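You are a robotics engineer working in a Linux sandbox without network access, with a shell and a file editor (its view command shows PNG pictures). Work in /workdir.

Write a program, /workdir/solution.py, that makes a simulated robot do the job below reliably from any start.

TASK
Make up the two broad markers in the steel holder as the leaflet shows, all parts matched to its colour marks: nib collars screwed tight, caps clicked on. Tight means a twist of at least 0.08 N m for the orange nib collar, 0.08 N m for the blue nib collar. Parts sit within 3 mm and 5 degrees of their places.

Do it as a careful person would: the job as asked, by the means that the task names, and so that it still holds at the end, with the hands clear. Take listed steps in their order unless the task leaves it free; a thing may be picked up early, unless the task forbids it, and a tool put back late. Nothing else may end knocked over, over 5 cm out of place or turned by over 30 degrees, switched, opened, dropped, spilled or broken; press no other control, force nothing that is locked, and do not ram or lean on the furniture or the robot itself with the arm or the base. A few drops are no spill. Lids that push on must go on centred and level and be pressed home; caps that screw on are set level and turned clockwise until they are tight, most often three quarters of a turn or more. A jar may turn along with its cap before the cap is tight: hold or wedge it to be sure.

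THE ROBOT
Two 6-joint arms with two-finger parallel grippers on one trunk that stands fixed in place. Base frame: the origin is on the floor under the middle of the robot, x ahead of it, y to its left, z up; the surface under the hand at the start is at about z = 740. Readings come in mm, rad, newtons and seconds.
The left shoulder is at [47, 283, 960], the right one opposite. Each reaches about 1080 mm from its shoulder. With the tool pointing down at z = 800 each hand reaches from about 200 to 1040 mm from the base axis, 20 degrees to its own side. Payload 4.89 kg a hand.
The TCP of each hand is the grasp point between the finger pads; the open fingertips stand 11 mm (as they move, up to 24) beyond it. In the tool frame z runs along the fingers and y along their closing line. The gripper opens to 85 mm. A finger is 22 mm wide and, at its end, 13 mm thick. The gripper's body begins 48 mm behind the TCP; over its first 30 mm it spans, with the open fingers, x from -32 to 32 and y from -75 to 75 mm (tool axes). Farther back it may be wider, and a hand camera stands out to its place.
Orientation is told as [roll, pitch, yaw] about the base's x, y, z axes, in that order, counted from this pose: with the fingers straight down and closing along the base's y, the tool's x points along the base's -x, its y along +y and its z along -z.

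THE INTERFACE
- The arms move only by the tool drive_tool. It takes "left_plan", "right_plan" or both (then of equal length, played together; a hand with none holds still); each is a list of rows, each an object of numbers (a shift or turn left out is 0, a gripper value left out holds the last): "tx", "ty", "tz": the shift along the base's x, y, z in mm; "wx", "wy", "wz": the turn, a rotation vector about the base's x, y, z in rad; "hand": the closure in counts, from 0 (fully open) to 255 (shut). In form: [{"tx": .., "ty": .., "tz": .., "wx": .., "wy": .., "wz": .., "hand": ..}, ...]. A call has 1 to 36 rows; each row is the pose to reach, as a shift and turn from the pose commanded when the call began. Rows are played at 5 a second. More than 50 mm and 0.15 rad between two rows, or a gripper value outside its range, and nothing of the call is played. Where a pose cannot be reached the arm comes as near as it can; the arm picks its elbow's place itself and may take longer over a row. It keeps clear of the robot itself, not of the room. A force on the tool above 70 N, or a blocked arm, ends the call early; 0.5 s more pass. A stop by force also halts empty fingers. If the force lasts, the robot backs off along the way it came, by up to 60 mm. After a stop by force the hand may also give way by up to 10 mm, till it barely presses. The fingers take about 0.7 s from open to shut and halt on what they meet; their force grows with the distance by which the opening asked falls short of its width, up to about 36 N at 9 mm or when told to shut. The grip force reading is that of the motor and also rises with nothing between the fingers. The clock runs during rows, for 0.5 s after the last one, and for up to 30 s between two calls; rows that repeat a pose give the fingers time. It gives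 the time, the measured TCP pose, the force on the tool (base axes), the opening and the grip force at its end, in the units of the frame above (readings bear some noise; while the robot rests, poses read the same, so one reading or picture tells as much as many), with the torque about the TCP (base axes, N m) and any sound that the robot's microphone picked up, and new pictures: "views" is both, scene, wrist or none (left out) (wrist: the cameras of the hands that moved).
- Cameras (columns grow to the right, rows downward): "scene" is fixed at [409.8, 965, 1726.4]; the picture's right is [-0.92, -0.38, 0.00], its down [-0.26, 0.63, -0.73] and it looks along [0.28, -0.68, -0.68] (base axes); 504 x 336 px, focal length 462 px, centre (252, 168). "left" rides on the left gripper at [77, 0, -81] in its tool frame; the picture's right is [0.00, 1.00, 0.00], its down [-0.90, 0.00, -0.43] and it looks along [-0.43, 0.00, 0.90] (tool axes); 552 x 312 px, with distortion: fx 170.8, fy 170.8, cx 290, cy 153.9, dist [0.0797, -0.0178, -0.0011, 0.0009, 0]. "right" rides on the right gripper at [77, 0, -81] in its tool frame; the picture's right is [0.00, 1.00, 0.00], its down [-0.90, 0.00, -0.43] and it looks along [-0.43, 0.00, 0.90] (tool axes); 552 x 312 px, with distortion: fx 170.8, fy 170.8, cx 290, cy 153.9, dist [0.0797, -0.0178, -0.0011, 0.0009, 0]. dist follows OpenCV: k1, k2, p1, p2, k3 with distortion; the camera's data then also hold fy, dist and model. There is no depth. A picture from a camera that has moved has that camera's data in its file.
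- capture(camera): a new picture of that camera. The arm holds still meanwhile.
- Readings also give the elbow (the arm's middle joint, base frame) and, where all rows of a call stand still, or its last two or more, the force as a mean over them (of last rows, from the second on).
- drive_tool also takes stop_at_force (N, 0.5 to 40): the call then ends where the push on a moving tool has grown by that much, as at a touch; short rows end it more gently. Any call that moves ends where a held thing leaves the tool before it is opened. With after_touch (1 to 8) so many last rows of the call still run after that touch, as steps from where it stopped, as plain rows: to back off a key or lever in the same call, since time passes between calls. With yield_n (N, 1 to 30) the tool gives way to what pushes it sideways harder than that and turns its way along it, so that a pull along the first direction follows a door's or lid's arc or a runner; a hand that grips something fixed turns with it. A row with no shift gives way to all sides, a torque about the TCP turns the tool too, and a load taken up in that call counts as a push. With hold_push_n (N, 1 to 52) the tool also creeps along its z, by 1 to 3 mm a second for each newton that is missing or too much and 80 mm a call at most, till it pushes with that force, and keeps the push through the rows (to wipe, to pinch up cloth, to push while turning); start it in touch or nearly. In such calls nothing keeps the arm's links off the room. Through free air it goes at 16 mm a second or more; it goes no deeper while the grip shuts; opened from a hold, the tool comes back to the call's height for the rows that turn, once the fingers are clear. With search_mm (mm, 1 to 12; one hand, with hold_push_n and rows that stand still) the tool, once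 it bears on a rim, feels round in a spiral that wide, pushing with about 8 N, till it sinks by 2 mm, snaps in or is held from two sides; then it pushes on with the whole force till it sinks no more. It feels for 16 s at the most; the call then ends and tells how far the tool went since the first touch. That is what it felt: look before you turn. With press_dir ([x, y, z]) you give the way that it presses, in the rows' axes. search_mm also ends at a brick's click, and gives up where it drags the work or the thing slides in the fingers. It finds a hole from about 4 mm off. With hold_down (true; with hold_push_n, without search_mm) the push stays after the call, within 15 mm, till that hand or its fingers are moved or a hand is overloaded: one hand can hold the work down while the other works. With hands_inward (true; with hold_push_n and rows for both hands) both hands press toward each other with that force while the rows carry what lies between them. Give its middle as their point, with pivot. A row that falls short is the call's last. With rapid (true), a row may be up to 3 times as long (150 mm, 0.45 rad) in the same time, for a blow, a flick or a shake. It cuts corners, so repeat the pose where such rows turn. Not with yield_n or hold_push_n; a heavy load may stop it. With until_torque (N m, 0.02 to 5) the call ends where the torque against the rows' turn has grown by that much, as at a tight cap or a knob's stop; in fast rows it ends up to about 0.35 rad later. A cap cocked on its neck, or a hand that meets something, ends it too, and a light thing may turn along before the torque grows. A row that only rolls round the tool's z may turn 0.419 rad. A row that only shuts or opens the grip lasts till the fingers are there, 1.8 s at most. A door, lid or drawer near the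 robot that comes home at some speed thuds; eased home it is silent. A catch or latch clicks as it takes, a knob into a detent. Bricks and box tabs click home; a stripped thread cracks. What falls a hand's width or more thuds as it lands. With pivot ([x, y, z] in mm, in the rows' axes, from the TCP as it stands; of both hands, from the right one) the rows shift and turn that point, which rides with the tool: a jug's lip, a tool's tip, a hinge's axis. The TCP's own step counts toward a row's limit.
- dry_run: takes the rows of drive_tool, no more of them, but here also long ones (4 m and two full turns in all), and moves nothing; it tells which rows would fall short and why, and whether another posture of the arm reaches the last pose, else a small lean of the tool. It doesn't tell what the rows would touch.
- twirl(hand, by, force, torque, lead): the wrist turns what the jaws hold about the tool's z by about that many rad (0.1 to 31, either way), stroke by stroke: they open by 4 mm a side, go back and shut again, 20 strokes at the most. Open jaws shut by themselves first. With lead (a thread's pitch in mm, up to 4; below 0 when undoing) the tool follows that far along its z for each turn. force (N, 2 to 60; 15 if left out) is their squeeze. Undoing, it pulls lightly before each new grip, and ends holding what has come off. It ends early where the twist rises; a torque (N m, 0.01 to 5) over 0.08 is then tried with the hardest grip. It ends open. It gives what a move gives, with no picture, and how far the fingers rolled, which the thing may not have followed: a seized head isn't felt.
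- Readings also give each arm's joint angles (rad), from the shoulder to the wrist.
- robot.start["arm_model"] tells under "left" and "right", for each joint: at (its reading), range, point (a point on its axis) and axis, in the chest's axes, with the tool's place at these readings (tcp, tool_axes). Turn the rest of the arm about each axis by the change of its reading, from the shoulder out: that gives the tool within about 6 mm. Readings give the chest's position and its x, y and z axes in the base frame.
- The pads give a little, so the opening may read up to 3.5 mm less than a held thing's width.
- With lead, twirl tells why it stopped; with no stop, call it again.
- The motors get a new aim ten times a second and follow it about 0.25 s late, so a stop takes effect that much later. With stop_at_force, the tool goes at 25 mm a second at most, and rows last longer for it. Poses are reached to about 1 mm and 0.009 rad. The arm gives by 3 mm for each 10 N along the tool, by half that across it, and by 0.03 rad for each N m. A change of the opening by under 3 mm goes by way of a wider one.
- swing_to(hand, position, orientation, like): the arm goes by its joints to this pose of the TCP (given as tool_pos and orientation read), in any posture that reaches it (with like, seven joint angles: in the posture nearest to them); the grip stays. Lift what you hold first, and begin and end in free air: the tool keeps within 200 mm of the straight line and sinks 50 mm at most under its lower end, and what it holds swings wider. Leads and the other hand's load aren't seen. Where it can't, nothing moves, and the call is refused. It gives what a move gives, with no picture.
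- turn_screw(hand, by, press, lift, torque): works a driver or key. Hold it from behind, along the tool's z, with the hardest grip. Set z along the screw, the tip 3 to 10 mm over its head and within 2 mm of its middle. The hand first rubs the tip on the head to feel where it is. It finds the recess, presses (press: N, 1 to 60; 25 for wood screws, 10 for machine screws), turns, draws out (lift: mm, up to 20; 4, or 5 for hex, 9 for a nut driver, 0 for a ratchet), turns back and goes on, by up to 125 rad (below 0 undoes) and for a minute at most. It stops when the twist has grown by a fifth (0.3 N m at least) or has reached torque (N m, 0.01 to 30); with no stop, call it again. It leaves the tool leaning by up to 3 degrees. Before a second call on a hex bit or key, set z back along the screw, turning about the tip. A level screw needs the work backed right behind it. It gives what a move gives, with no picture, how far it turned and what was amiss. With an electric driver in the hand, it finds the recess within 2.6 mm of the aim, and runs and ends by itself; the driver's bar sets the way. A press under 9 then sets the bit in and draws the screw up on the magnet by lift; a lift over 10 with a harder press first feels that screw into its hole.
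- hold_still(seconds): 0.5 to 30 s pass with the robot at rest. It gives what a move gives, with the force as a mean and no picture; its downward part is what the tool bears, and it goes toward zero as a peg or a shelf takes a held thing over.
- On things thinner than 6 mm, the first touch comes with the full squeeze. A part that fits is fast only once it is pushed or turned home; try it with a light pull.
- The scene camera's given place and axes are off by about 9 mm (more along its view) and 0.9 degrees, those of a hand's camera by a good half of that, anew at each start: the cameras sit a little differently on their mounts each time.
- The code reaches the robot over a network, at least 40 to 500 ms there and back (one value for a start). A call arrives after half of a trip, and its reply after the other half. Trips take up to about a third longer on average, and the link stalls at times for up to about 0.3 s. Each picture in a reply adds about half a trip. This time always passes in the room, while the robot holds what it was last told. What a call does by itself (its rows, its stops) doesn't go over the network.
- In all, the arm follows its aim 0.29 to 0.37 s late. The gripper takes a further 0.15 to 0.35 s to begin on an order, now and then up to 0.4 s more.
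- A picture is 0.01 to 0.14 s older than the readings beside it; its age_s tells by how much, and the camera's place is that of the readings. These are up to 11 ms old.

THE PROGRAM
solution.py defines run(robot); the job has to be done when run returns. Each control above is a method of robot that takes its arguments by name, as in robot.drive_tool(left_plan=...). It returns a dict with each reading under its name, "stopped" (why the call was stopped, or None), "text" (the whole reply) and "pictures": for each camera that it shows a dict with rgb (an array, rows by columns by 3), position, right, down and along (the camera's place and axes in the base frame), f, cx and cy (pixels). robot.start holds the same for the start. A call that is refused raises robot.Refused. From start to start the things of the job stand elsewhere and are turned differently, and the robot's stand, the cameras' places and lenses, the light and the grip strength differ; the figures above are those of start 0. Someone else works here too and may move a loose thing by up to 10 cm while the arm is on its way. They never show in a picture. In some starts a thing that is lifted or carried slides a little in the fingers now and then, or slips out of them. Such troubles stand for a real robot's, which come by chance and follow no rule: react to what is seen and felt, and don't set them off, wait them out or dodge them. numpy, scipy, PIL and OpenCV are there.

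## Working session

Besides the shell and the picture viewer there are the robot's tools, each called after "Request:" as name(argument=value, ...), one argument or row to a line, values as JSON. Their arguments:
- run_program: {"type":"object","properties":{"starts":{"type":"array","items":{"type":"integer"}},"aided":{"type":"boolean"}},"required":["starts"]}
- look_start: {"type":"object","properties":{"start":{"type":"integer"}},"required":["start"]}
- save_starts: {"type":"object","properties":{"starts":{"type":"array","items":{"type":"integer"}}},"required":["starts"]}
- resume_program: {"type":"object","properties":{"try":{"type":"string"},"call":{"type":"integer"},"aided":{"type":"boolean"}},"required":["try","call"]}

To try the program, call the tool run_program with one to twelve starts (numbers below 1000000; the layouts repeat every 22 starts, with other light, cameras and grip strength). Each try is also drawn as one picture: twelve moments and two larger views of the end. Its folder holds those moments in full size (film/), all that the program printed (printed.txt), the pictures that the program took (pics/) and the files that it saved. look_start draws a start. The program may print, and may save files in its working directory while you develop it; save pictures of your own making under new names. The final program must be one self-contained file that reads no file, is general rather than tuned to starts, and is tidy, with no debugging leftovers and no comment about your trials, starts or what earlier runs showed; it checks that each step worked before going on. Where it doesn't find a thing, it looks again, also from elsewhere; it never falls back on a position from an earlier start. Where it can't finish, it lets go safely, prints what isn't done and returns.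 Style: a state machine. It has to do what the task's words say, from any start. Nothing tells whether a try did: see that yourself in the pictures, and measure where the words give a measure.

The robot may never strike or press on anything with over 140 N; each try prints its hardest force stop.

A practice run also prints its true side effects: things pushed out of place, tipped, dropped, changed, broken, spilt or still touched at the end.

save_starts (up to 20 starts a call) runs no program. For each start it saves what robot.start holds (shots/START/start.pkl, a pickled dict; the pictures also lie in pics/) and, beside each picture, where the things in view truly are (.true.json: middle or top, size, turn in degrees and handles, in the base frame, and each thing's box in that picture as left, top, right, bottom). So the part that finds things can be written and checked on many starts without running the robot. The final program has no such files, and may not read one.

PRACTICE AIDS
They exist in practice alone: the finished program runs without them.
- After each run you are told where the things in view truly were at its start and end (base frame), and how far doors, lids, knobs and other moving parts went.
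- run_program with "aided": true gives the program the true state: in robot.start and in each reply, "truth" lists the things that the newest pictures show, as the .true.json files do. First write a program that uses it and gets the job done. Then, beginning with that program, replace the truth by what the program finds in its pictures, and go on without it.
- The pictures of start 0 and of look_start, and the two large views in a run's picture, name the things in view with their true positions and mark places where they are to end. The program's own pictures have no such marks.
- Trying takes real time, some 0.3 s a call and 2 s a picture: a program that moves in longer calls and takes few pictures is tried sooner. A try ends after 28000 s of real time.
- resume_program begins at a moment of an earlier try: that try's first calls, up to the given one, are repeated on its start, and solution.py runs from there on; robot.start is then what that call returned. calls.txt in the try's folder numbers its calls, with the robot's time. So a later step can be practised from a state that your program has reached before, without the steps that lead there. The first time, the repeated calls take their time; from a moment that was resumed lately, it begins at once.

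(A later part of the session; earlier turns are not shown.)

```bash
cd /workdir && cat src/e_scene.py src/d_fit.py
```

```text
# ---------------------------------------------------------------- the workplace

def spin_about_z(points, yaws):
    """The points turned about z by each of the yaws: an array of yaws by points by 3."""
    cos, sin = np.cos(yaws)[:, None], np.sin(yaws)[:, None]
    x, y, z = points.T
    return np.stack([cos * x - sin * y, sin * x + cos * y, z + 0 * cos], -1)


class Scene:
    """What is known about the things on the table."""

    def __init__(self):
        self.holder = self.leaflet = None
        self.parts = [Part(colour, kind) for kind in KINDS for colour in COLOURS]
        self.random = np.random.default_rng(1)

    def part(self, colour, kind):
        return next(part for part in self.parts if (part.colour, part.kind) == (colour, kind))

    def missing(self):
        return [part for part in self.parts if part.pose is None]

    def fixtures(self):
        boxes = [(0, (3000, 3000), TABLE_LEVEL), (40, (130, 230), BOARD_LEVEL), (0, (39, 82), BOARD_LEVEL + 9),
                 (0, (31, 74), 0), (BLOCK_X, (17, 60), BLOCK_LEVEL)]
        place, pose = self.holder.place, self.holder.pose
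        return [Solid(carry(pose, (x, 0, 0)), place[3], half, place[2] + top) for x, half, top in boxes]

    def solids(self, without=()):
        parts = [part.solid() for part in self.parts if part.pose is not None and part not in without]
        return self.fixtures() + parts + ([self.leaflet] if self.leaflet else [])

    def level(self, points):
        """The height of what a thing at these places would rest on."""
        return np.max([np.where(solid.aside(points) < 0, solid.top, 0) for solid in self.fixtures()], 0)

    def slots(self):
        return [self.holder.pose @ frame(origin=(BLOCK_X, y, SLOT_LEVEL)) for y in (SLOT_Y, -SLOT_Y)]

    def seat(self, part):
        """Where the part belongs: in its socket, or on the axis of the barrel that stands there."""
        seat, barrel = self.holder.seat(part.colour, part.kind), self.part(part.colour, "barrel")
        if barrel.seated:
            seat[:2, 3] = barrel.pose[:2, 3]
        return seat

    def release_pose(self, part):
        """Where the fingers can let go; a cartridge slides the last bit into its barrel by itself."""
        return shifted(self.seat(part), Z * 16 * (part.kind == "cartridge"))

    def round_seat(self, part):
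        """The solids round a part's seat, with what is built there cut off where the part will cover it."""
        stack = [other for other in self.parts if other.colour == part.colour and other.seated and other is not part]
        solids = self.solids(stack + [part])
        if stack:
            solids.append(stack[0].solid())
            if part.kind != "cartridge":
                solids[-1].top = self.seat(part)[2, 3]
        return solids

    def take_in(self, view):
        """Keeps a new picture, and forgets each loose part that is no longer where it was."""
        for part in self.parts:
            if part.pose is not None and not part.seated and self.presence(part, view) < 0.3:
                print(f"the {part} is no longer where it was")
                part.lose()
            part.views = part.views[-19:] + [view]
            if part.pose is not None:
                view.paint_out(view.bare, part)

    def presence(self, part, view):
        """The share of the part's coloured surface that shows its colour; 1 where the view can't tell."""
        shape, points = part.shape, carry(part.pose, part.shape.points)
        facing = shape.exposure(unit(view.eye - part.middle)[None] @ part.pose[:3, :3])[0] * shape.coloured
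        pixels = view.project(points)
        hits = sample(view.mask[part.colour], pixels)
        seen = facing * sample(view.free, pixels) * np.maximum(sample(view.lit, pixels), hits)
        seen *= in_sight(view, points, self.solids([part]))
        return seen @ hits / seen.sum() if seen.sum() > 0.5 * facing.sum() and view.scale(part.middle) > 0.4 else 1.0

    def track_holder(self, view, reach=12):
        """Follows a shift of the holder by up to some pixels; tells whether it was seen."""
        holder, before, fits = self.holder, self.holder.place, []
        visible = sample(view.bare, view.project(carry(holder.pose, holder.points))).mean()
        for shift, spread, handicap in ((0.0, (1, 1, 0.05, 0.01), 0.0), (holder.best_shift(view, reach)[0], (9, 9, 0.05, 0.03), 0.1)):
            share = holder.adjust([view], shifts=[shift], spread=spread)[0] / max(visible, 0.3)
            fits.append((share - handicap, holder.place))
            holder.place = before
        share, place = max(fits, key=lambda fit: fit[0])
        if share > 0.45:
            self.move_holder(place)
        return share > 0.45

    def move_holder(self, place):
        """Notes a new place of the holder, and of what stands in it."""
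        before, self.holder.place = self.holder.pose, place
        for part in self.parts:
            if part.seated:
                part.pose = self.holder.pose @ inverse(before) @ part.pose

    def track_barrel(self, colour, views):
        """Fits the place of a seated barrel within the play of its socket; tells whether it is there."""
        marker = [part for part in self.parts if part.colour == colour]
        hiding = self.solids(marker)
        return fit_part(marker[0], views, (0.7, 0.7, 0, 0, 0, 0.02), hiding)[0] > 0.35

    def fit_in_seat(self, part, views):
        """Looks for the part on the axis of its seat; returns the share of its edges that fit, and its pose."""
        seat, options = self.seat(part), {"solids": self.round_seat(part)}
        spread = (0.7, 0.7, 2, 0.005, 0.005, 0.02 if part.shape.square else 0.4)
        share, pose = best_fit(part, [shifted(seat, Z * lift) for lift in np.arange(0, part.shape.entry + 4, 4)], views, spread, **options)
        if part.kind == "collar":
            share, pose = best_fit(part, [pose @ frame(turn(Z * k * np.pi / 4)) for k in range(4)], views, spread, **options)
        return share, pose

    def set_in_seat(self, part, pose):
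        """Notes a seated part's pose. If that is off its socket, the holder has been pushed along."""
        offset = (pose - self.holder.seat(part.colour, part.kind))[:2, 3]
        if np.linalg.norm(offset) > 2.5:
            self.move_holder(self.holder.place + (*offset, 0, 0))
            barrel = self.part(part.colour, "barrel")
            barrel.pose = None if barrel is part else shifted(barrel.pose, (pose - barrel.pose)[:3, 3] * (1, 1, 0))
        part.pose, part.seated = pose, True

    def over_seat(self, part):
        return part.pose[2, 3] - self.seat(part)[2, 3]

    def find_leaflet(self, views):
        """Searches behind the board for the place where the leaflet's coloured drawings match."""
        best = np.array([*carry(self.holder.pose, (330, 0, 0))[:2], self.holder.place[3]])
        table, lean = self.holder.place[2] + TABLE_LEVEL, LEAFLET_LEAN
        for steps, counts in (((10, 10, 0.07), (15, 28, 8)), ((3, 3, 0.02), (4, 4, 4))):
            places = best + steps * np.array(list(itertools.product(*(range(-n, n + 1) for n in counts))))
            score = 0.0
            for colour, spots in LEAFLET_PRINT.items():
                spots = np.array([(up * np.sin(lean), across, table + up * np.cos(lean)) for across, up in spots])
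                points = spin_about_z(spots, places[:, 2]) + (places * (1, 1, 0))[:, None]
                hits, seen = 0.0, 0.5
                for view in views:
                    pixels = view.project(points)
                    hits = hits + sample(cv2.blur(view.mask[colour], (3, 3)) * view.free, pixels)
                    seen = seen + sample(view.free, pixels)
                score = score + (hits / seen).mean(1) / len(COLOURS)
            best = places[score.argmax()]
        if score.max() > 0.4:
            centre = np.array([*best[:2], table]) + turn(Z * best[2]) @ X * LEAFLET_HALF[0]
            self.leaflet = Leaflet(centre, best[2], LEAFLET_HALF, table + LEAFLET_HEIGHT)
        return self.leaflet is not None

    def evidence(self, view, part):
        """Two maps: where the part's colour is seen and unexplained, and where the picture can tell."""
        telling = view.free * np.maximum(view.lit, view.mask[part.colour])
        for other in self.parts:
            if other is not part and other.pose is not None:
                view.paint_out(telling, other)
        for colour in COLOURS:
            if colour != part.colour:
                telling *= 1 - view.mask[colour]
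        return view.mask[part.colour] * telling, telling

    def seeds(self, part, views, maps):
        """Places where the views agree that something of the part's colour rests."""
        grid = np.stack(np.meshgrid(np.arange(-230.0, 380, 5), np.arange(-620.0, 620, 5), [0.0]), -1)[:, :, 0]
        grid = carry(self.holder.pose, grid)
        grid[..., 2] = self.level(grid) + part.shape.width / 2
        hits, seen = 0.0, 1.0
        for view, (coloured, telling) in zip(views, maps):
            pixels = view.project(grid)
            hits, seen = hits + sample(coloured, pixels), seen + sample(telling, pixels)
        votes = cv2.GaussianBlur(hits / seen, (0, 0), part.shape.width / 25)
        if self.leaflet:
            votes[self.leaflet.distance(grid) < 0] = 0
        peaks = (votes > max(0.2, 0.4 * votes.max())) & (votes >= cv2.dilate(votes, np.ones((9, 9))))
        return grid[peaks][np.argsort(-votes[peaks])[:4]]

    def climb(self, part, seed, lean, views, maps):
        """Resting poses near a seed that agree best with the colour maps, each with its agreement."""
        shape, tries = part.shape, 12
        rest = frame(turn(Y * lean)) @ frame(origin=-13 * Z)
        rest = shifted(rest, -Z * carry(rest, shape.corners)[:, 2].min())
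        best = np.array([(*seed[:2], yaw) for yaw in np.arange(8 if lean else 3) * np.pi / 4])
        for size in (1.0, 0.8, 0.6, 0.4, 0.25, 0.15):
            steps = self.random.normal(size=(len(best), tries, 3)) * size * (7, 7, 0.3)
            steps[:, 0] = 0
            places = (best[:, None] + steps).reshape(-1, 3)
            origins = np.c_[places[:, :2], self.level(places)]
            points = spin_about_z(carry(rest, shape.points), places[:, 2]) + origins[:, None]
            axes = spin_about_z(rest[:3, :3].T, places[:, 2])
            gain, area = 0.0, 0.04
            for view, (coloured, telling) in zip(views, maps):
                facing = shape.exposure((axes * unit(view.eye - origins)[:, None]).sum(2))
                pixels = view.project(points)
                hits, seen = sample(coloured, pixels), sample(telling, pixels)
                gain = gain + (facing * np.where(shape.coloured, 2 * hits - seen, -0.7 * hits)).sum(1)
                area = area + (facing * shape.coloured * (0.75 * seen + 0.25)).sum(1)
            winners = np.arange(len(best)) * tries + gain.reshape(-1, tries).argmax(1)
            best = places[winners]
        winners = winners[np.argsort(-gain[winners])[:3 if lean else 1]]
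        return [(gain[k] / area[k], frame(turn(Z * places[k, 2]), origins[k]) @ rest) for k in winners]

    def find_part(self, part, views):
        """Searches the whole table for a part; sets its pose if one place fits well."""
        part.pose = None
        solids = self.solids()
        maps = [self.evidence(view, part) for view in views]
        guesses = [(1.0, slot) for slot in self.slots()] if part.kind == "cartridge" else []
        best, best_share = None, 0.55
        for searching in (False, True):
            for seed in self.seeds(part, views, maps) if searching else ():
                useful = [k for k, view in enumerate(views) if view.sees(seed) and in_sight(view, seed[None], solids)[0]]
                useful = sorted(useful, key=lambda k: np.linalg.norm(views[k].eye - seed))[:8]
                for lean in part.shape.leans if useful else ():
                    guesses += self.climb(part, seed, lean, [views[k] for k in useful], [maps[k] for k in useful])
            for agreement, pose in sorted(guesses, key=lambda guess: -guess[0])[:7]:
                trial = Part(part.colour, part.kind, pose)
                share = self.refine(trial, views, solids) if agreement > 0.1 else 0.0
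                if share > best_share:
                    best, best_share = trial.pose, share
            if best is not None:
                break
            guesses = []
        part.pose = best

    def open_end(self, cap):
        """Above zero if the pictures show the cap's foot to be its open end, below zero if it is the top.

        A closed end is evenly bright; an open one shows a dark bore within a lighter rim."""
        solids, ends = self.solids([cap]), []
        for height, outward in ((0, -cap.axis), (cap.shape.height, cap.axis)):
            middle = carry(cap.pose, prism(circle(4, 8), height, height, circle(8, 8)))
            rim = carry(cap.pose, prism(circle(12.2), height, height, circle(13.0)))
            ratios, weights = [0.75], [1e-6]
            for view in cap.views:
                facing = unit(view.eye - middle[0]) @ outward
                sharpness = facing * view.scale(middle[0])
                if min(sharpness, facing) > 0.45 and view.sees(rim).all() and in_sight(view, middle, solids).all():
                    inner, outer = (sample(view.image.mean(2), view.project(points)) for points in (middle, rim))
                    ratios.append((np.percentile(inner, 35) + 2) / (np.percentile(outer, 35) + 2))
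                    weights.append(sharpness ** 3)
            ends.append(np.average(ratios, weights=weights))
        return ends[1] - ends[0]

    def rested(self, part):
        """The resting pose on a level surface that is nearest to the part's pose."""
        shape, axis = part.shape, part.axis
        lean = min([*shape.leans, np.pi], key=lambda lean: abs(lean - angle_between(axis, Z)))
        rotation = turn(Z * np.arctan2(axis[1], axis[0])) @ turn(Y * lean)
        if not (shape.square and 0 < lean < np.pi):
            rotation = rotation @ turn(Z * np.arctan2(*(part.pose[:3, 0] @ rotation)[1::-1]))
        pose = frame(rotation, part.middle - rotation @ shape.middle)
        corners = carry(pose, shape.corners if lean == np.pi else shape.pieces[0][0])
        levels = self.level(corners)
        if part.kind == "cartridge" and lean in (0, np.pi):
            levels = np.r_[levels, self.slots()[0][2, 3]]
        drops = levels + OUTLINE_INSET - corners[:, 2].min()
        return shifted(pose, Z * drops[np.abs(drops).argmin()])

    def refine(self, part, views, solids):
        """Fits a loose part, resting level if that fits as well; returns the share of its edges that fit."""
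        views = sorted([view for view in views if view.sees(carry(part.pose, part.shape.corners)).mean() > 0.3],
                       key=lambda view: np.linalg.norm(view.eye - part.middle))[:8]
        share, count = fit_part(part, views, (6, 6, 2, 0.1, 0.1, 0.3), solids, reaches=(4, 3, 2, 1.5))
        level = Part(part.colour, part.kind, self.rested(part))
        level_share, _ = fit_part(level, views, (4, 4, 0.1, 0, 0, 0.2), solids)
        if level_share > share - (0.25 if angle_between(part.axis, level.axis) < 0.1 else 0.08):
            part.pose, share = level.pose, level_share
        return share * count / (count + 8)


# ---------------------------------------------------------------- fitting parts to pictures

def in_sight(view, points, solids):
    """Which of the points no solid hides from the camera."""
    rays = points[:, None] + unit(view.eye - points)[:, None] * np.arange(2.0, 170, 7)[:, None]
    clear = np.ones(len(points), bool)
    for solid in solids:
        if solid.aside(points[0]) < 260:
            clear &= (solid.distance(rays) > 0).all(1)
    return clear


def colour_edges(view, shape, pose):
    """Points on the borders of the shape's coloured areas as the camera would see them.

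    Gives the points in the shape's frame, their pixels, and normals that lead out of the colour."""
    eye = carry(inverse(pose), view.eye)
    patches = []
    for corners, coloured in sorted(shape.pieces, key=lambda piece: -max(piece[0][0, 2] - eye[2], eye[2] - piece[0][-1, 2])):
        patches.append((corners, coloured))
        if coloured:
            patches += [(label, False) for label in shape.labels if (eye - label[0])[:2] @ label.mean(0)[:2] > 0]
    canvas = np.zeros((view.height, view.width), np.uint8)
    found = []
    for number, (corners, _) in enumerate(patches, 1):
        pixels = view.project(carry(pose, corners))
        fill_hull(canvas, pixels, number)
        ring = cv2.convexHull(np.float32(view.flatten(carry(pose, corners))), clockwise=True, returnPoints=False).ravel()
        ring = np.r_[ring, ring[0]]
        lengths = np.r_[0, np.cumsum(np.linalg.norm(np.diff(pixels[ring], axis=0), axis=1) + 1e-6)]
        stations = np.arange(0.7, lengths[-1], max(2.0, lengths[-1] / 90))
        segment = np.searchsorted(lengths, stations) - 1
        start, run = corners[ring[segment]], corners[ring[segment + 1]] - corners[ring[segment]]
        share = (stations - lengths[segment]) / np.diff(lengths)[segment]
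        found.append(np.c_[start + share[:, None] * run, run, np.full(len(run), number)])
    points, runs, numbers = np.split(np.vstack(found), (3, 6), 1)
    pixels, normals = image_normals(view, carry(pose, points), unit(runs + 1e-9) @ pose[:3, :3].T)
    inside, outside = (sample(canvas, pixels + side * normals, cv2.INTER_NEAREST) for side in (-1.5, 1.5))
    coloured = np.array([False] + [coloured for _, coloured in patches])
    real = (inside == numbers[:, 0]) & (outside < inside) & (coloured[inside] != coloured[outside])
    return points[real], pixels[real], (normals * np.where(coloured[inside], 1, -1)[:, None])[real]


def fit_part(part, views, spread, solids=(), axes=np.eye(3), reaches=(3, 2, 1.5), grip_point=None):
    """Moves the part's pose onto the colour edges in the views.

    spread says how freely it may shift along and turn about the given axes. A part in the fingers
    turns about its grip point.
    Returns the share of its visible edge points that fit, and how many were visible."""
    moves = np.kron(np.eye(2), axes) * spread
    total, share, expected = np.zeros(6), 0.0, 0
    for reach in reaches:
        slopes, errors, expected = [np.zeros((0, 6))], [np.zeros(0)], 0
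        pivot = part.middle if grip_point is None else grip_point
        for view in views:
            points, pixels, normals = colour_edges(view, part.shape, part.pose)
            points = carry(part.pose, points)
            area = view.free if grip_point is None else np.ones_like(view.free)
            visible = (sample(area, pixels + 2 * normals) > 0.9) & (sample(area, pixels - 2 * normals) > 0.9)
            if not visible.any():
                continue
            visible &= in_sight(view, points, solids)
            expected += visible.sum()
            offsets, drops = find_drops(view.strength[part.colour], pixels, normals, reach)
            inner = pixels + (offsets[:, None] - 1.5) * normals
            good = visible & (drops > 7) & (sample(view.mask[part.colour], inner) > sample(view.lit, inner) - 0.7)
            points, pixels, normals = points[good], pixels[good], normals[good]
            motion = moves[:3].T[:, None] + np.cross(moves[3:].T[:, None], points - pivot)
            slopes.append(((view.project(points + 0.01 * motion) - pixels) * normals).sum(2).T * 100)
            errors.append(offsets[good])
        slopes, errors, step = np.vstack(slopes), np.concatenate(errors), np.zeros(6)
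        for tolerance in (reach, reach / 2, reach / 3, reach / 3):
            weights = 1 / (1 + ((errors - slopes @ step) / tolerance) ** 2)
            step = np.linalg.solve(slopes.T * weights @ slopes + np.eye(6), slopes.T * weights @ errors - total)
        total += step
        move = moves @ step
        part.pose = shifted(turned(part.pose, move[3:], pivot), move[:3])
        share = (np.abs(errors - slopes @ step) < 0.9).sum() / max(expected, 1)
    return share, expected


def best_fit(part, poses, views, spread, **options):
    """Fits the part from each of several poses; returns the best share of fitting edges and its pose."""
    fits = []
    for pose in poses:
        trial = Part(part.colour, part.kind, pose)
        share, count = fit_part(trial, views, spread, **options)
        fits.append((share * count / (count + 8), trial.pose))
    return max(fits, key=lambda fit: fit[0])
```

```bash
cd /workdir && cat src/c_view.py dev_hook.py edit.py lg.sh replay.py
```

```text
# ---------------------------------------------------------------- pictures

COLOUR_AXES = {"orange": (1.0, -1.5, 0.5), "blue": (-0.6, -0.3, 0.9)}
COLOUR_RAMPS = {"orange": (0.14, 0.27), "blue": (0.12, 0.30)}


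class Camera:
    """What is learnt about one hand camera: its white balance and how it sits on its mount."""

    def __init__(self):
        self.gains = None
        self.error = np.zeros(6)

    def balance(self, rgb):
        image = rgb.astype(np.float32)
        if self.gains is None:
            pixels = image.reshape(-1, 3) + 1
            ratios = pixels / pixels[:, 1:2]
            grey = (np.abs(np.log(ratios)).max(1) < 0.23) & (pixels.min(1) > 70) & (pixels.max(1) < 240)
            self.gains = 1 / np.median(ratios[grey], 0) if grey.sum() > 500 else np.ones(3)
        return image * self.gains.astype(np.float32)


def camera_pose(picture):
    u, _, vt = np.linalg.svd(np.c_[picture["right"], picture["down"], picture["along"]])
    return frame(u @ vt, picture["position"])


class View:
    """One picture of a hand camera with its colour maps and the part of it that the hand leaves free."""

    def __init__(self, picture, camera, tool, gap):
        self.camera, self.picture, self.tool = camera, picture, tool
        self.given = camera_pose(picture)
        self.image = camera.balance(picture["rgb"])
        self.height, self.width = self.image.shape[:2]
        self.lit = np.clip((self.image.max(2) - 40) / 30, 0, 1)
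        self.strength, self.mask = {}, {}
        for colour in COLOURS:
            low, high = COLOUR_RAMPS[colour]
            self.strength[colour] = self.image @ np.float32(COLOUR_AXES[colour])
            self.mask[colour] = np.clip((self.strength[colour] / (self.image.max(2) + 12) - low) / (high - low), 0, 1)
        self.update_pose()
        self.free = np.ones((self.height, self.width), np.float32)
        for low, high in finger_boxes(gap):
            self.paint(self.free, carry(tool, box_corners(low, high)), 0)
        self.bare = self.free.copy()  # free of known parts as well

    def update_pose(self):
        self.pose = self.given @ frame(turn(self.camera.error[3:]), self.camera.error[:3])
        self.eye = self.pose[:3, 3]

    def flatten(self, points):
        """Points on the ideal image plane; those behind the camera land far outside the picture."""
        local = (points - self.eye) @ self.pose[:3, :3]
        return np.clip(local[..., :2] / np.maximum(local[..., 2:], 1.0), -2.2, 2.2)

    def project(self, points):
        flat = self.flatten(points)
        x, y = flat[..., 0], flat[..., 1]
        k1, k2, p1, p2, k3 = self.picture.get("dist", np.zeros(5))
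        r2 = np.minimum(x * x + y * y, 3.6)
        radial = 1 + r2 * (k1 + r2 * (k2 + r2 * k3))
        flat[..., 0], flat[..., 1] = (x * radial + 2 * p1 * x * y + p2 * (r2 + 2 * x * x),
                                      y * radial + 2 * p2 * x * y + p1 * (r2 + 2 * y * y))
        picture = self.picture
        return flat * (picture["f"], picture.get("fy", picture["f"])) + (picture["cx"], picture["cy"])

    def scale(self, point):
        """Pixels per mm at a point."""
        return self.picture["f"] / max((point - self.eye) @ self.pose[:3, 2], 1.0)

    def sees(self, points):
        return sample(self.free, self.project(points)) > 0.9

    def paint(self, canvas, points, value):
        fill_hull(canvas, self.project(points), value)

    def paint_out(self, canvas, part):
        for corners, _ in part.shape.pieces:
            self.paint(canvas, carry(part.pose, corners), 0)


def fill_hull(canvas, pixels, value):
    cv2.fillConvexPoly(canvas, cv2.convexHull(np.rint(pixels * 16).astype(np.int32)), value, cv2.LINE_8, 4)


def sample(image, pixels, method=cv2.INTER_LINEAR):
    """Image values at any array of pixel positions; zero outside the picture."""
    flat = pixels.reshape(-1, 2).astype(np.float32)
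    padded = np.resize(flat, (max(1, -(-len(flat) // 256)), 256, 2))
    values = cv2.remap(image, padded, None, method, borderMode=cv2.BORDER_CONSTANT)
    return values.ravel()[:len(flat)].reshape(pixels.shape[:-1])


def find_drops(image, pixels, normals, reach):
    """Offset and size of the steepest drop of the image along each normal."""
    steps = np.arange(-reach - 1, reach + 1.01, 0.25)
    profile = sample(image, pixels[:, None] + steps[:, None] * normals[:, None], cv2.INTER_CUBIC)
    drop, places = profile[:, :-6] - profile[:, 6:], steps[3:-3]
    peak = np.where((drop[:, 1:-1] >= drop[:, :-2]) & (drop[:, 1:-1] > drop[:, 2:]), drop[:, 1:-1], 0)
    best = (peak * (1 - 0.4 * (places[1:-1] / reach) ** 2)).argmax(1)
    rows = np.arange(len(best))
    before, middle, after = (drop[rows, best + k] for k in range(3))
    fraction = np.clip(0.5 * (before - after) / np.minimum(before - 2 * middle + after, -1e-6), -1, 1)
    return places[best + 1] + 0.25 * fraction, peak[rows, best]


def image_normals(view, points, tangents):
    """Pixels of the points, and the unit normals to the right of their tangents in the picture."""
    pixels = view.project(points)
    along = unit(view.project(points + 0.1 * tangents) - pixels + 1e-9)
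    return pixels, np.c_[-along[:, 1], along[:, 0]]


# ---------------------------------------------------------------- the holder

def rim_samples(centre, half, count, outward):
    """Points round a rectangle on the holder's top, with tangents that keep the steel on their left."""
    corners = rectangle(*half)[::-outward] + centre
    following = np.roll(corners, -1, 0)
    share = np.linspace(0.15, 0.85, count)[:, None, None]
    points = (corners + share * (following - corners)).reshape(-1, 2)
    tangents = np.tile(unit(following - corners), (count, 1))
    return np.c_[points, np.full(len(points), -BEVEL_DEPTH)], -np.c_[tangents, np.zeros(len(points))]


class Holder:
    """The steel holder. Its frame lies in the middle of its top, x pointing away from the colour marks."""

    def __init__(self, place, orange_side):
        self.place = np.array(place, float)
        self.socket_y = {"orange": SOCKET_SPACING / 2 * orange_side, "blue": -SOCKET_SPACING / 2 * orange_side}
        rims = [(rim_samples((0, 0), HOLDER_TOP_HALF, 12, 1), 2)]
        for colour, y in self.socket_y.items():
            rims.append((rim_samples((0, y), (SOCKET_HALF, SOCKET_HALF), 6, -1), 2))
            rims.append((rim_samples((MARK_X, y), MARK_HALF, 6, -1), 0 if colour == "blue" else 2))
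        self.points = np.vstack([rim[0] for rim, _ in rims])
        self.tangents = np.vstack([rim[1] for rim, _ in rims])
        self.channels = np.concatenate([np.full(len(rim[0]), channel) for rim, channel in rims])

    @property
    def pose(self):
        return frame(turn(Z * self.place[3]), self.place[:3])

    def seat(self, colour, kind):
        """The pose in which a part belongs."""
        return self.pose @ frame(origin=(0, self.socket_y[colour], SHAPES[kind].seat))

    def best_shift(self, view, reach):
        """The shift in the picture that lays the holder's edges best onto the edges seen."""
        pose = self.pose
        pixels, normals = image_normals(view, carry(pose, self.points), self.tangents @ pose[:3, :3].T)
        shifts = np.array(list(itertools.product(range(-reach, reach + 1), repeat=2)), float)
        total = np.zeros(len(shifts))
        for channel in (0, 2):
            chosen = self.channels == channel
            image, places = np.ascontiguousarray(view.image[..., channel]), pixels[chosen] + shifts[:, None]
            drop = sample(image, places - 1.2 * normals[chosen]) - sample(image, places + 1.2 * normals[chosen])
            total += (np.clip(drop, -10, 40) * sample(view.bare, places + 1.2 * normals[chosen])).sum(1)
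        return shifts[total.argmax()], total.max() / len(pixels) / 40

    def match(self, view, reach, shift=0.0):
        """Pairs the holder's edge points with edges in the picture."""
        pose = self.pose
        pixels, normals = image_normals(view, carry(pose, self.points), self.tangents @ pose[:3, :3].T)
        pixels += shift
        offsets, drops = np.zeros((2, len(pixels)))
        for channel in (0, 2):
            chosen = self.channels == channel
            image = np.ascontiguousarray(view.image[..., channel])
            offsets[chosen], drops[chosen] = find_drops(image, pixels[chosen], normals[chosen], reach)
        good = (drops > 15) & (sample(view.bare, pixels + [[[-2]], [[reach + 1]]] * normals) > 0.9).all(0)
        return self.points[good], (pixels + offsets[:, None] * normals)[good], normals[good]

    def adjust(self, views, cameras=(), reaches=(3, 2, 1.5), shifts=None, spread=(20, 20, 6, 0.3)):
        """Fits the holder's place, and the mounts of the given cameras, to the views.

        Returns the share of the edge points that fit in each view."""
        guess = self.place.copy()

        def residuals(values):
            self.place = values[:4]
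            for camera, error in zip(cameras, values[4:].reshape(-1, 6)):
                camera.error = error
            pose, errors = self.pose, []
            for view, (points, found, normals) in zip(views, matches):
                view.update_pose()
                errors.append(((view.project(carry(pose, points)) - found) * normals).sum(1))
            return errors

        def weighted(values):
            errors = np.concatenate(residuals(values)) / tolerance
            mounts = values[4:].reshape(-1, 6) / MOUNT_SPREAD
            robust = np.sign(errors) * np.sqrt(np.log1p(errors ** 2))
            return np.r_[0.4 * robust, (values[:4] - guess) / spread, mounts.ravel()]

        for step, reach in enumerate(reaches):
            offsets = shifts if shifts is not None and step == 0 else [0.0] * len(views)
            matches = [self.match(view, reach, shift) for view, shift in zip(views, offsets)]
            tolerance = max(0.3, reach ** 2 / 10)
            start = np.concatenate([self.place] + [camera.error for camera in cameras])
            fitted = residuals(least_squares(weighted, start, x_scale="jac", max_nfev=25).x)
        return np.array([(np.abs(errors) < 0.7).sum() / len(self.points) for errors in fitted])


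def spot_holder(views):
    """Looks for the pair of colour marks beside two sockets; returns the holder or None."""
    height = TABLE_GUESS - TABLE_LEVEL
    grid = np.stack(np.meshgrid(np.arange(400.0, 1100, 2), np.arange(-600.0, 600, 2), [height]), -1)[:, :, 0]
    guesses = []
    for view in views:
        pixels, spots = view.project(grid), []
        for colour in COLOURS:
            plan = (sample(view.mask[colour], pixels) > 0.5).astype(np.uint8)
            _, _, stats, centres = cv2.connectedComponentsWithStats(plan)
            spots.append([grid[0, 0, :2] + 2 * c for c, s in zip(centres, stats) if 20 < s[cv2.CC_STAT_AREA] < 300])
        for orange, blue in itertools.product(*spots):
            if abs(np.linalg.norm(orange - blue) - SOCKET_SPACING) < 10:
                for side in (1, -1):
                    across = unit(orange - blue) * side
                    ahead = np.array([across[1], -across[0]])
                    holder = Holder([*((orange + blue) / 2 - MARK_X * ahead), height, np.arctan2(*ahead[::-1])], side)
                    guesses.append((holder, view, *holder.best_shift(view, 5)))
    best, best_share = None, 0.45
    for holder, view, shift, _ in sorted(guesses, key=lambda guess: -guess[3])[:6]:
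        share = holder.adjust([view], shifts=[shift], spread=(20, 20, 15, 0.3))[0]
        if share > best_share:
            best, best_share = holder, share
    return best


def fit_mounts(holder, views):
    """Fits the cameras' mounts and the holder's place together; returns the share of fitting edges per view."""
    cameras = list({id(view.camera): view.camera for view in views}.values())
    for _ in range(2):
        found = [holder.best_shift(view, 10) for view in views]
        usable = [k for k, (_, score) in enumerate(found) if score > 0.3]
        if usable:
            holder.adjust([views[k] for k in usable], cameras, (4, 3, 2), [found[k][0] for k in usable])
        for view in views:
            view.update_pose()
    return holder.adjust(views, cameras, (2, 1.5))


# ================================================================ development wrapper
import pickle, time, traceback, builtins
np.set_printoptions(precision=1, suppress=True, linewidth=200)
_NAMES = {'barrel': 'marker barrel', 'cartridge': 'ink cartridge', 'collar': 'nib collar', 'cap': 'broad marker cap'}
_LOG = []
def log(*a):
    _LOG.append(' '.join(map(str, a)))
def print(*a):
    log('>>>', *a); builtins.print(*a)
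class _Spy:
    def __init__(s, robot):
        s.robot, s.Refused, s.start, s.rec, s.truth, s.clock, s.n, s.pics = robot, robot.Refused, robot.start, [], {}, 0, 0, 0
        s.note(robot.start)
    def note(s, r):
        s.clock = r.get('clock', s.clock)
        for t in r.get('truth') or []:
            s.truth[t['name']] = dict(t, call=s.n)
        c = dict(r)
        s.pics += len(r.get('pictures') or {})
        c['pictures'] = {k: dict(p, rgb=None) for k, p in (r.get('pictures') or {}).items()}
        s.rec.append(c)
    def __getattr__(s, name):
        def call(**kw):
            try:
                r = getattr(s.robot, name)(**kw)
            except s.Refused as e:
                s.rec.append(str(e)); log('   REFUSED', e); raise
            s.n += 1
            s.note(r); s.rec[-1]['kw'] = kw
            side = kw.get('hand') or ('left' if 'left_plan' in kw else 'right')
            extra = [l for l in r['text'].split('\n') if not any(k in l for k in ('_tool_pos', '_orientation', '_force', '_moment', '_gap', '_joint', '_elbow', 'chest', 'clock', 'joints allow', 'mean force', 'picture', '.png', 'camera'))]
            opts = {k[:6]: v for k, v in kw.items() if 'plan' not in k and k not in ('press_dir', 'hand')}
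            log('    #%d' % s.n, name[:5], side[0], len(kw.get(side + '_plan', [])), opts or '', np.array(r[side + '_tool_pos']), 'f', np.array(r[side + '_force']), 'gap', r[side + '_finger_gap'], ' | '.join(extra).replace('the force on the tool changed by as much as was asked', 'touch').replace('tool went since the first touch', 'went').split('; the commanded pose')[0][:200], ('pic %d' % s.pics) if r.get('pictures') else '')
            return r
        return call
def _desc(leg):
    f = lambda T: 'lean %.0f az %.0f yaw %.0f z %.0f' % (np.degrees(np.linalg.norm(lean_and_yaw(T)[0])), np.degrees(np.arctan2(T[1, 2], T[0, 2])) if T[2, 2] > -.999 else 0, np.degrees(lean_and_yaw(T)[1]), T[2, 3])
    return '%s cost %.1f take[%s] leave[%s] %s' % (leg.arm.side, leg.cost, f(leg.take), f(leg.leave), 'SEAT' if leg.rest is None else 'rest %s ax %s' % (leg.rest[:3, 3].round(), leg.rest[:3, 2].round(1)))
def _watch(cls, name, fmt):
    old = getattr(cls, name) if cls else globals()[name]
    def new(*a, **k):
        r = old(*a, **k)
        t = fmt(r, *a, **k)
        if t: log('      .' + name, t)
        return r
    setattr(cls, name, new) if cls else globals().__setitem__(name, new)
_watch(None, 'fit_mounts', lambda r, h, v: '%s place %s' % ((r * 100).round().astype(int), h.place * (1, 1, 1, 57.3)))
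_watch(Scene, 'presence', lambda r, s, p, v: r < 0.7 and '%s %.2f' % (p, r))
_watch(Scene, 'track_holder', lambda r, s, *v: '%s %s' % (r, s.holder.place * (1, 1, 1, 57.3)))
_watch(Scene, 'open_end', lambda r, s, p: '%.2f' % r)
_watch(Scene, 'fit_in_seat', lambda r, s, p, v: '%.2f over %.1f at %s' % (r[0], r[1][2, 3] - s.seat(p)[2, 3], r[1][:3, 3]))
_watch(None, 'best_fit', lambda r, p, poses, *a, **k: len(poses) > 1 and 'n=%d share %.2f' % (len(poses), r[0]))
_watch(Job, 'see_grip', lambda r, j, v, g, *a: '%.2f middle %s pitch %.1f' % (r[0], carry(r[1], j.part.shape.middle), np.degrees(np.arctan2(r[1][0, 2], -r[1][2, 2]))))
_watch(Job, 'adopt', lambda r, j, leg: _desc(leg) if leg else 'none')
_watch(Scene, 'refine', lambda r, s, p, *a: p in s.parts and '%s %.2f %s' % (p, r, p.middle))
_watch(Scene, 'find_part', lambda r, s, p, v: '%s views %d %s' % (p, len(v), None if p.pose is None else (p.middle, p.axis)))
_watch(Job, 'update_grip', lambda r, j, v: '%.1f grip %s' % (r, carry(j.arm.grip, j.part.shape.middle)))
_watch(Scene, 'track_barrel', lambda r, s, c, v: '%s %s' % (r, s.part(c, 'barrel').pose[:3, 3]))
def _wrap(name):
    old = getattr(Job, name)
    def state(job):
        spy = job.robot
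        log('[%.0fs cpu %.0f]' % (spy.clock, time.process_time()), name.upper(), job.part or '')
        try:
            return old(job)
        finally:
            for p in job.scene.parts if name in ('locate',) else [job.part] if job.part and name != 'choose' else []:
                t = spy.truth.get(p.colour + ' ' + _NAMES[p.kind])
                if t and p.pose is not None:
                    log('      =', p, 'belief-truth', p.middle - t['centre'], 'tilt %.0f/%s' % (np.degrees(angle_between(p.axis, Z)), t['tilt']), 'age', spy.n - t['call'])
            if job.arm and name != 'choose': log('      = aim-pose', job.arm.aim[:3, 3] - job.arm.pose[:3, 3])
    state.__name__ = name
    setattr(Job, name, state)
for _n in 'survey calibrate locate examine choose make_room approach grasp transfer seek_holder let_go lower click release inspect screw press recover give_up finish'.split():
    if hasattr(Job, _n): _wrap(_n)
def run(robot):
    spy = _Spy(robot)
    try:
        Job(spy).run()
    except Exception:
        print(traceback.format_exc()[-900:])
    finally:
        builtins.print('clock %.0f calls %d pics %d cpu %.0f' % (spy.clock, spy.n, spy.pics, time.process_time()))
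        open('log.txt', 'w').write('\n'.join(_LOG) + '\n')
        if type(robot).__name__ != 'Replay': pickle.dump(spy.rec, open('rec.pkl', 'wb'))
import re
def sub(f,a,b,n=1):
    f='/workdir/'+f;s=open(f).read(); assert s.count(a)>=1,(f,a); open(f,'w').write(s.replace(a,b,n))
def method(f,name,text):
    """replace a whole def (method or function) by name"""
    f='/workdir/'+f;s=open(f).read()
    m=re.search(r'^( *)def '+name+r'\(.*?(?=\n\n+(?:\1(?:def |@|# ---)|[^\s])|\n*\Z)',s,re.S|re.M); assert m,name
    open(f,'w').write(s[:m.start()]+text.strip('\n')+s[m.end():])
#!/bin/bash
# lg.sh RUN FROM_PATTERN N : condensed log
awk -v pat="$2" -v N="${3:-100}" '$0~pat{p=1} p{print}' /workdir/runs/$1*/log.txt | grep -v "aim-pose\|presence\|age [1-9]\|CHOOSE\|views'" | grep -v "^    #[0-9]* drive . [0-9]*  \[.*gap [0-9.]*  $" | sed -e 's/^ *//' -e 's/stopped in row//; s/ hand)//; s/belief-truth/b-t/' | cut -c1-190 | head -${3:-100}
import sys,pickle,cv2,os,glob
def unpack(r):
    if isinstance(r,str): return r
    return dict(r,pictures={k:dict(p,rgb=cv2.imread(p['file'])[:,:,::-1].copy()) for k,p in r['pictures'].items()})
def load_rec(run):
    d=glob.glob(f'/workdir/runs/{run}*')[0];rec=pickle.load(open(d+'/rec.pkl','rb'))
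    files={c:sorted(glob.glob(f'{d}/pics/*_{c}.png'),key=lambda f:int(os.path.basename(f).split('_')[0])) for c in ('left','right','scene')}
    for r in rec:
        if not isinstance(r,str):
            for k,p in r['pictures'].items(): p['file']=files[k].pop(0)
    return rec
class Replay:
    replay=True
    class Refused(Exception): pass
    def __init__(s,run,stop=None):
        s.rec=load_rec(run);s.start=unpack(s.rec[0]);s.k=0;s.stop=stop
    def next(s,**kw):
        s.k+=1
        if s.k>=len(s.rec) or s.k==s.stop: raise KeyboardInterrupt
        r=unpack(s.rec[s.k])
        if isinstance(r,str): raise s.Refused(r)
        return r
    drive_tool=twirl=capture=hold_still=next
def job_at(run,stop,mod=None):
    import lib
    mod=mod or lib
    j=mod.Job(Replay(run,stop))
    try: j.run()
    except KeyboardInterrupt: pass
    return j
if __name__=='__main__':
    import solution
    os.chdir('/workdir/tmp')
    try: solution.run(Replay(sys.argv[1]))
    except KeyboardInterrupt: pass
```

```bash
cd /workdir && cat t19.py t15.py | head -80; grep -h "find_part.*cartridge" runs/01[5-7]*/log.txt | grep -v "0\., *1\.\])\|0\. *1\.\])" | head; grep -h ">>>" runs/01[5-7]*/log.txt | sed -e 's/orange\|blue//; s/[0-9]\+/N/g' | sort | uniq -c | sort -rn | head -40
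```

```text
from t15 import *
from devlib import describe
import time
job=job_at('017_start16',61)
s=job.scene;p=s.part('blue','barrel');print(s.leaflet,p.pose)
print(pickle.load(open('runs/017_start16/rec.pkl','rb'))[0]['arm_model']['left']['range'])
grips,gc=grips_for('barrel');solids=s.solids([p])
lib.ROLL_LIMIT=3.2
site=Site(p.pose,p.shape,grips,job.crew.arms,solids,70)
out=[]
for a,arm in enumerate(job.crew.arms):
    for g,k in zip(*np.nonzero(np.isfinite(site.costs[a]))):
        T=site.tools[g,k];cl=[arm.clearance(T[None],site.spheres,[x])[0] for x in solids]
        sp,roll,_=arm.posture(T)
        out.append((min(cl),arm.side,int(np.argmin(cl)),round(float(sp)),round(float(roll),2),np.degrees(np.linalg.norm(lean_and_yaw(T)[0])).round(),T[:3,3].round(),gc[g].round(1)))
out.sort(key=lambda o:-o[0]);seen=collections.Counter()
for o in out:
    key=(o[1],abs(o[4])>2,o[5]);seen[key]+=1
    if seen[key]<3 and o[0]>-12: print(o)
import sys,numpy as np,lib,collections
from collect import *
from lib import *
np.set_printoptions(precision=2,suppress=True,linewidth=200)
def scene_of(r):
    s=Scene();s.holder=Holder(r['holder'],1)
    for p in s.parts: p.pose,p.seated=r['poses'][p.colour,p.kind]
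    return s
def full_view(r,s):
    v=view_of(r,lib)
    if r['grip'] is not None: v.paint_out(v.free,s.part(*r['part']))
    for p in s.parts:
        if p.pose is not None: v.paint_out(v.bare,p)
    return v
if __name__=='__main__':
 for run in sys.argv[1:]:
  rows=collect(run);out=collections.defaultdict(list)
  for r in rows:
    if r['holder'] is None or r['state'] in ('survey','calibrate'): continue
    s=scene_of(r)
    for c in COLOURS:
        p=s.part(c,'cap')
        if p.pose is None or p.seated or (r['grip'] is not None and r['part']==(c,'cap')): continue
        v=view_of(r,lib)
        if v.scale(p.middle)<0.5 or not v.sees(p.middle): continue
        sh=s.refine(p,[v],s.solids([p]))
        e=s.solidity(p,[v])
        for k in (0,1):
            if e[k] is not None and sh>0.5: out[c[0],'lying' if not p.standing else 'stand','FT'[k]].append('%d:%.2f'%(r['call'],e[k]))
  for k in out: print(run,*k,' '.join(out[k]))
     14 >>> both markers are made up
      9 >>> approach: the left arm finds no free way
      4 >>> transfer: the  barrel left the fingers
      4 >>> the  barrel has slid in the fingers
      3 >>> the  collar is no longer where it was
      2 >>> transfer: the  cartridge left the fingers
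      2 >>> the  barrel is no longer where it was
      2 >>> not done:  barrel, orange cartridge, blue cartridge, orange collar, blue collar, orange cap, blue cap
      2 >>> lower: the  cap stopped N mm too high
      1 >>> transfer: the holder is not seen where it was
      1 >>> transfer: the  cap left the fingers
      1 >>> the holder is nowhere to be seen
      1 >>> the  cartridge is no longer where it was
      1 >>> the  cartridge has slid in the fingers
      1 >>> the  cap is nowhere to be seen
      1 >>> the  cap is no longer where it was
      1 >>> the  cap has slid in the fingers
      1 >>> not done:  cartridge, orange collar, blue collar, orange cap, blue cap
      1 >>> not done:  cap
      1 >>> give_up: the left arm finds no free way
      1 >>> approach: the  cap does not fit the close picture
```

```bash
cd /workdir && grep -l "cartridge left the fingers" runs/01[5-7]*/log.txt; for f in $(grep -l "left the fingers" runs/01[5-7]*/log.txt); do echo $f; grep -B3 -A14 "left the fingers" $f | grep -v "aim-pose\|presence\|CHOOSE\|age [1-9]" | cut -c1-170 | grep "#\|>>>\|find_part\|adopt" | head -9; done
```

```text
runs/016_start9/log.txt
runs/017_start10/log.txt
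runs/015_start1/log.txt
    #70 drive l 16  [795.4 170.  905. ] f [-0.1 -1.  -0.6] gap 0.0 stopped in row 1 (left hand): the held thing left the tool 
>>> transfer: the blue barrel left the fingers
    #71 drive l 1  [795.6 169.8 904.8] f [-0.2 -0.3  0.5] gap 45.9  
    #72 drive l 2  [795.9 169.8 913. ] f [ 0.  -0.3  0.2] gap 45.9  
    #73 drive l 6  [767.1 170.9 928.5] f [ 0.2 -0.2 -1. ] gap 45.9  
    #74 drive l 1 {'views': 'wrist'} [767.1 170.9 928.5] f [-0.2 -1.   0.6] gap 45.9  pic 25
runs/015_start2/log.txt
    #45 drive r 15  [764.6 -32.7 901.6] f [0.8 0.4 0.3] gap 0.0 stopped in row 11 (right hand): the held thing left the tool 
>>> transfer: the orange barrel left the fingers
    #46 drive r 1  [764.4 -34.  901.8] f [0.  0.4 0.3] gap 45.8  
    #47 drive r 3  [764.3 -34.1 911.1] f [ 0.2  1.1 -0.6] gap 45.8  
    #48 drive r 5  [734.  -33.5 930.7] f [ 0.5 -0.6  0.3] gap 45.8  
    #49 drive r 1 {'views': 'wrist'} [734.1 -33.6 930.6] f [0.6 0.4 0.3] gap 45.8  pic 20
runs/016_start9/log.txt
    #65 drive l 8  [981.5  79.5 842.2] f [0.8 0.2 0.1] gap 0.0 stopped in row 8 (left hand): the held thing left the tool 
>>> transfer: the blue barrel left the fingers
    #66 drive l 1  [981.5  79.6 842.2] f [-0.2  0.4  0.2] gap 45.4  
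    #67 drive l 6  [981.1  79.8 892. ] f [0.4 0.1 0. ] gap 45.4  
    #68 drive l 12  [933.9 113.3 931.7] f [-0.4  0.3  0.8] gap 45.4  
    #69 drive l 1 {'views': 'wrist'} [933.9 113.3 931.9] f [-0.3 -0.2 -0.6] gap 45.4  pic 25
    #80 drive l 10  [980.4  80.8 854.9] f [ 0.2  0.7 -0.5] gap 0.0 stopped in row 10 (left hand): the held thing left the tool 
>>> transfer: the blue barrel left the fingers
    #81 drive l 1  [980.4  80.8 854.9] f [0.5 0.9 1. ] gap 45.8  
runs/017_start10/log.txt
    #93 drive r 9  [758.4  33.2 969.3] f [-0.5  0.4  0.3] gap 0.1 heard: thud | stopped in row 9 (right hand): the held thing left the tool 
>>> transfer: the orange cartridge left the fingers
    #94 drive r 1  [758.4  33.1 969.3] f [ 0.6 -0.7 -0.8] gap 27.0  
    #95 drive r 10  [730.7  33.3 929.8] f [ 0.7 -0.5  0.9] gap 27.0  
    #96 drive r 1 {'views': 'wrist'} [730.7  33.3 929.8] f [-1.4  0.1 -0.3] gap 27.0  pic 30
runs/017_start15/log.txt
    #203 drive l 15  [756.6 100.5 957. ] f [-0.9 -0.3 -0.7] gap 0.1 heard: thud | stopped in row 12 (left hand): the held thing left the tool 
>>> transfer: the blue cap left the fingers
    #204 drive l 1  [756.9 101.  956.7] f [0.3 0.1 0.1] gap 44.5 heard: thud 
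    #205 drive l 10  [741.3  90.  944. ] f [ 0.  -0.2 -0.4] gap 44.5  
    #206 drive l 1 {'views': 'wrist'} [741.3  90.  944. ] f [ 0.  -0.2  0.4] gap 44.5  pic 61
```

```bash
cd /workdir && ./lg.sh 017_start10 'GRASP orange cartridge' 60
```

```text
[264s cpu 51] GRASP orange cartridge
#88 drive r 7 {'stop_a': 5} [839.  -58.3 850.8] f [-0.8  0.2  0. ] gap 27.9  
= orange cartridge b-t [-0.1 -0.3  0.3] tilt 0/0 age 0
[272s cpu 51] TRANSFER orange cartridge
#93 drive r 9  [758.4  33.2 969.3] f [-0.5  0.4  0.3] gap 0.1 heard: thud |  9 (right: the held thing left the tool 
= orange cartridge b-t [ 67.9 -75.3   2.3] tilt 0/0 age 0
>>> transfer: the orange cartridge left the fingers
[278s cpu 51] RECOVER orange cartridge
[279s cpu 51] LOCATE orange cartridge
= orange barrel b-t [-0.2 -0.3  1. ] tilt 0/0 age 0
= blue barrel b-t [0.3 0.1 0.8] tilt 0/0 age 0
= blue cartridge b-t [-0.3 -0.6  0.3] tilt 0/0 age 0
= orange collar b-t [-0.2 -0.7  0.8] tilt 0/0 age 0
= blue collar b-t [-0.1 -0.5  0.8] tilt 0/0 age 0
= orange cap b-t [-0.1 -0.4  1.2] tilt 0/0 age 0
= blue cap b-t [-0.1  0.   0.5] tilt 17/17 age 0
[284s cpu 51] LOCATE orange cartridge
= orange barrel b-t [-0.2 -0.3  1. ] tilt 0/0 age 0
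= blue barrel b-t [0.3 0.1 0.8] tilt 0/0 age 0
= blue cartridge b-t [-0.3 -0.6  0.3] tilt 0/0 age 0
= orange collar b-t [-0.2 -0.7  0.8] tilt 0/0 age 0
= blue collar b-t [-0.1 -0.5  0.8] tilt 0/0 age 0
= orange cap b-t [-0.1 -0.4  1.2] tilt 0/0 age 0
= blue cap b-t [-0.1  0.   0.5] tilt 17/17 age 0
[290s cpu 51] LOCATE orange cartridge
.find_part orange cartridge views 2 (array([773. ,  18.1, 796.3]), array([0., 0., 1.]))
= orange barrel b-t [-0.2 -0.3  1. ] tilt 0/0 age 0
= blue barrel b-t [0.3 0.1 0.8] tilt 0/0 age 0
= orange cartridge b-t [-0.   0.1  0.3] tilt 0/0 age 0
= blue cartridge b-t [-0.3 -0.6  0.3] tilt 0/0 age 0
= orange collar b-t [-0.2 -0.7  0.8] tilt 0/0 age 0
= blue collar b-t [-0.1 -0.5  0.8] tilt 0/0 age 0
= orange cap b-t [-0.1 -0.4  1.2] tilt 0/0 age 0
= blue cap b-t [-0.1  0.   0.5] tilt 17/17 age 0
.adopt left cost 1.3 take[lean 0 az 0 yaw -9 z 851] leave[lean 0 az 0 yaw -30 z 877] SEAT
[290s cpu 63] APPROACH blue cartridge
.refine blue cartridge 0.79 [840.5   6.4 798.3]
.refine blue cartridge 0.90 [840.6   6.6 798.3]
.refine orange cartridge 0.91 [772.9  17.9 796.3]
.refine orange collar 0.83 [877.    5.2 775.8]
.refine orange cap 0.98 [822.9  59.4 767.3]
= blue cartridge b-t [-0.4 -0.4  0.3] tilt 0/0 age 0
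[319s cpu 65] GRASP blue cartridge
#106 drive l 7 {'stop_a': 5} [841.2   7.7 850.9] f [-0.2  0.8  0. ] gap 27.1  
= blue cartridge b-t [-0.4 -0.4  0.3] tilt 0/1 age 0
[326s cpu 65] TRANSFER blue cartridge
.see_grip 0.80 middle [-0.   0.2 53.3] pitch 0.1
.best_fit n=12 share 0.80
.see_grip 0.80 middle [-0.   0.2 53.3] pitch 0.1
.update_grip 0.9 grip [ 0.   0.2 52.4]
.track_holder True [726.  -25.5 784.8  -0.1]
.track_barrel True [726.4 -65.9 756.8]
= blue cartridge b-t [-0.3 -0.1  0.5] tilt 0/1 age 0
[332s cpu 66] LOWER blue cartridge
#112 drive l 6 {'stop_a': 4} [725.7 -65.6 949.9] f [-0.8  0.4 -0.8] gap 12.9  
#116 drive l 34 {'stop_a': 4} [727.  -66.3 877.7] f [ 0.2  0.7 -0.4] gap 12.9  
= blue cartridge b-t [-0.3  0.4  0.4] tilt 0/0 age 0
[349s cpu 66] RELEASE blue cartridge
= blue cartridge b-t [-0.3 -1.6 17.4] tilt 0/0 age 0
[351s cpu 66] INSPECT blue cartridge
```

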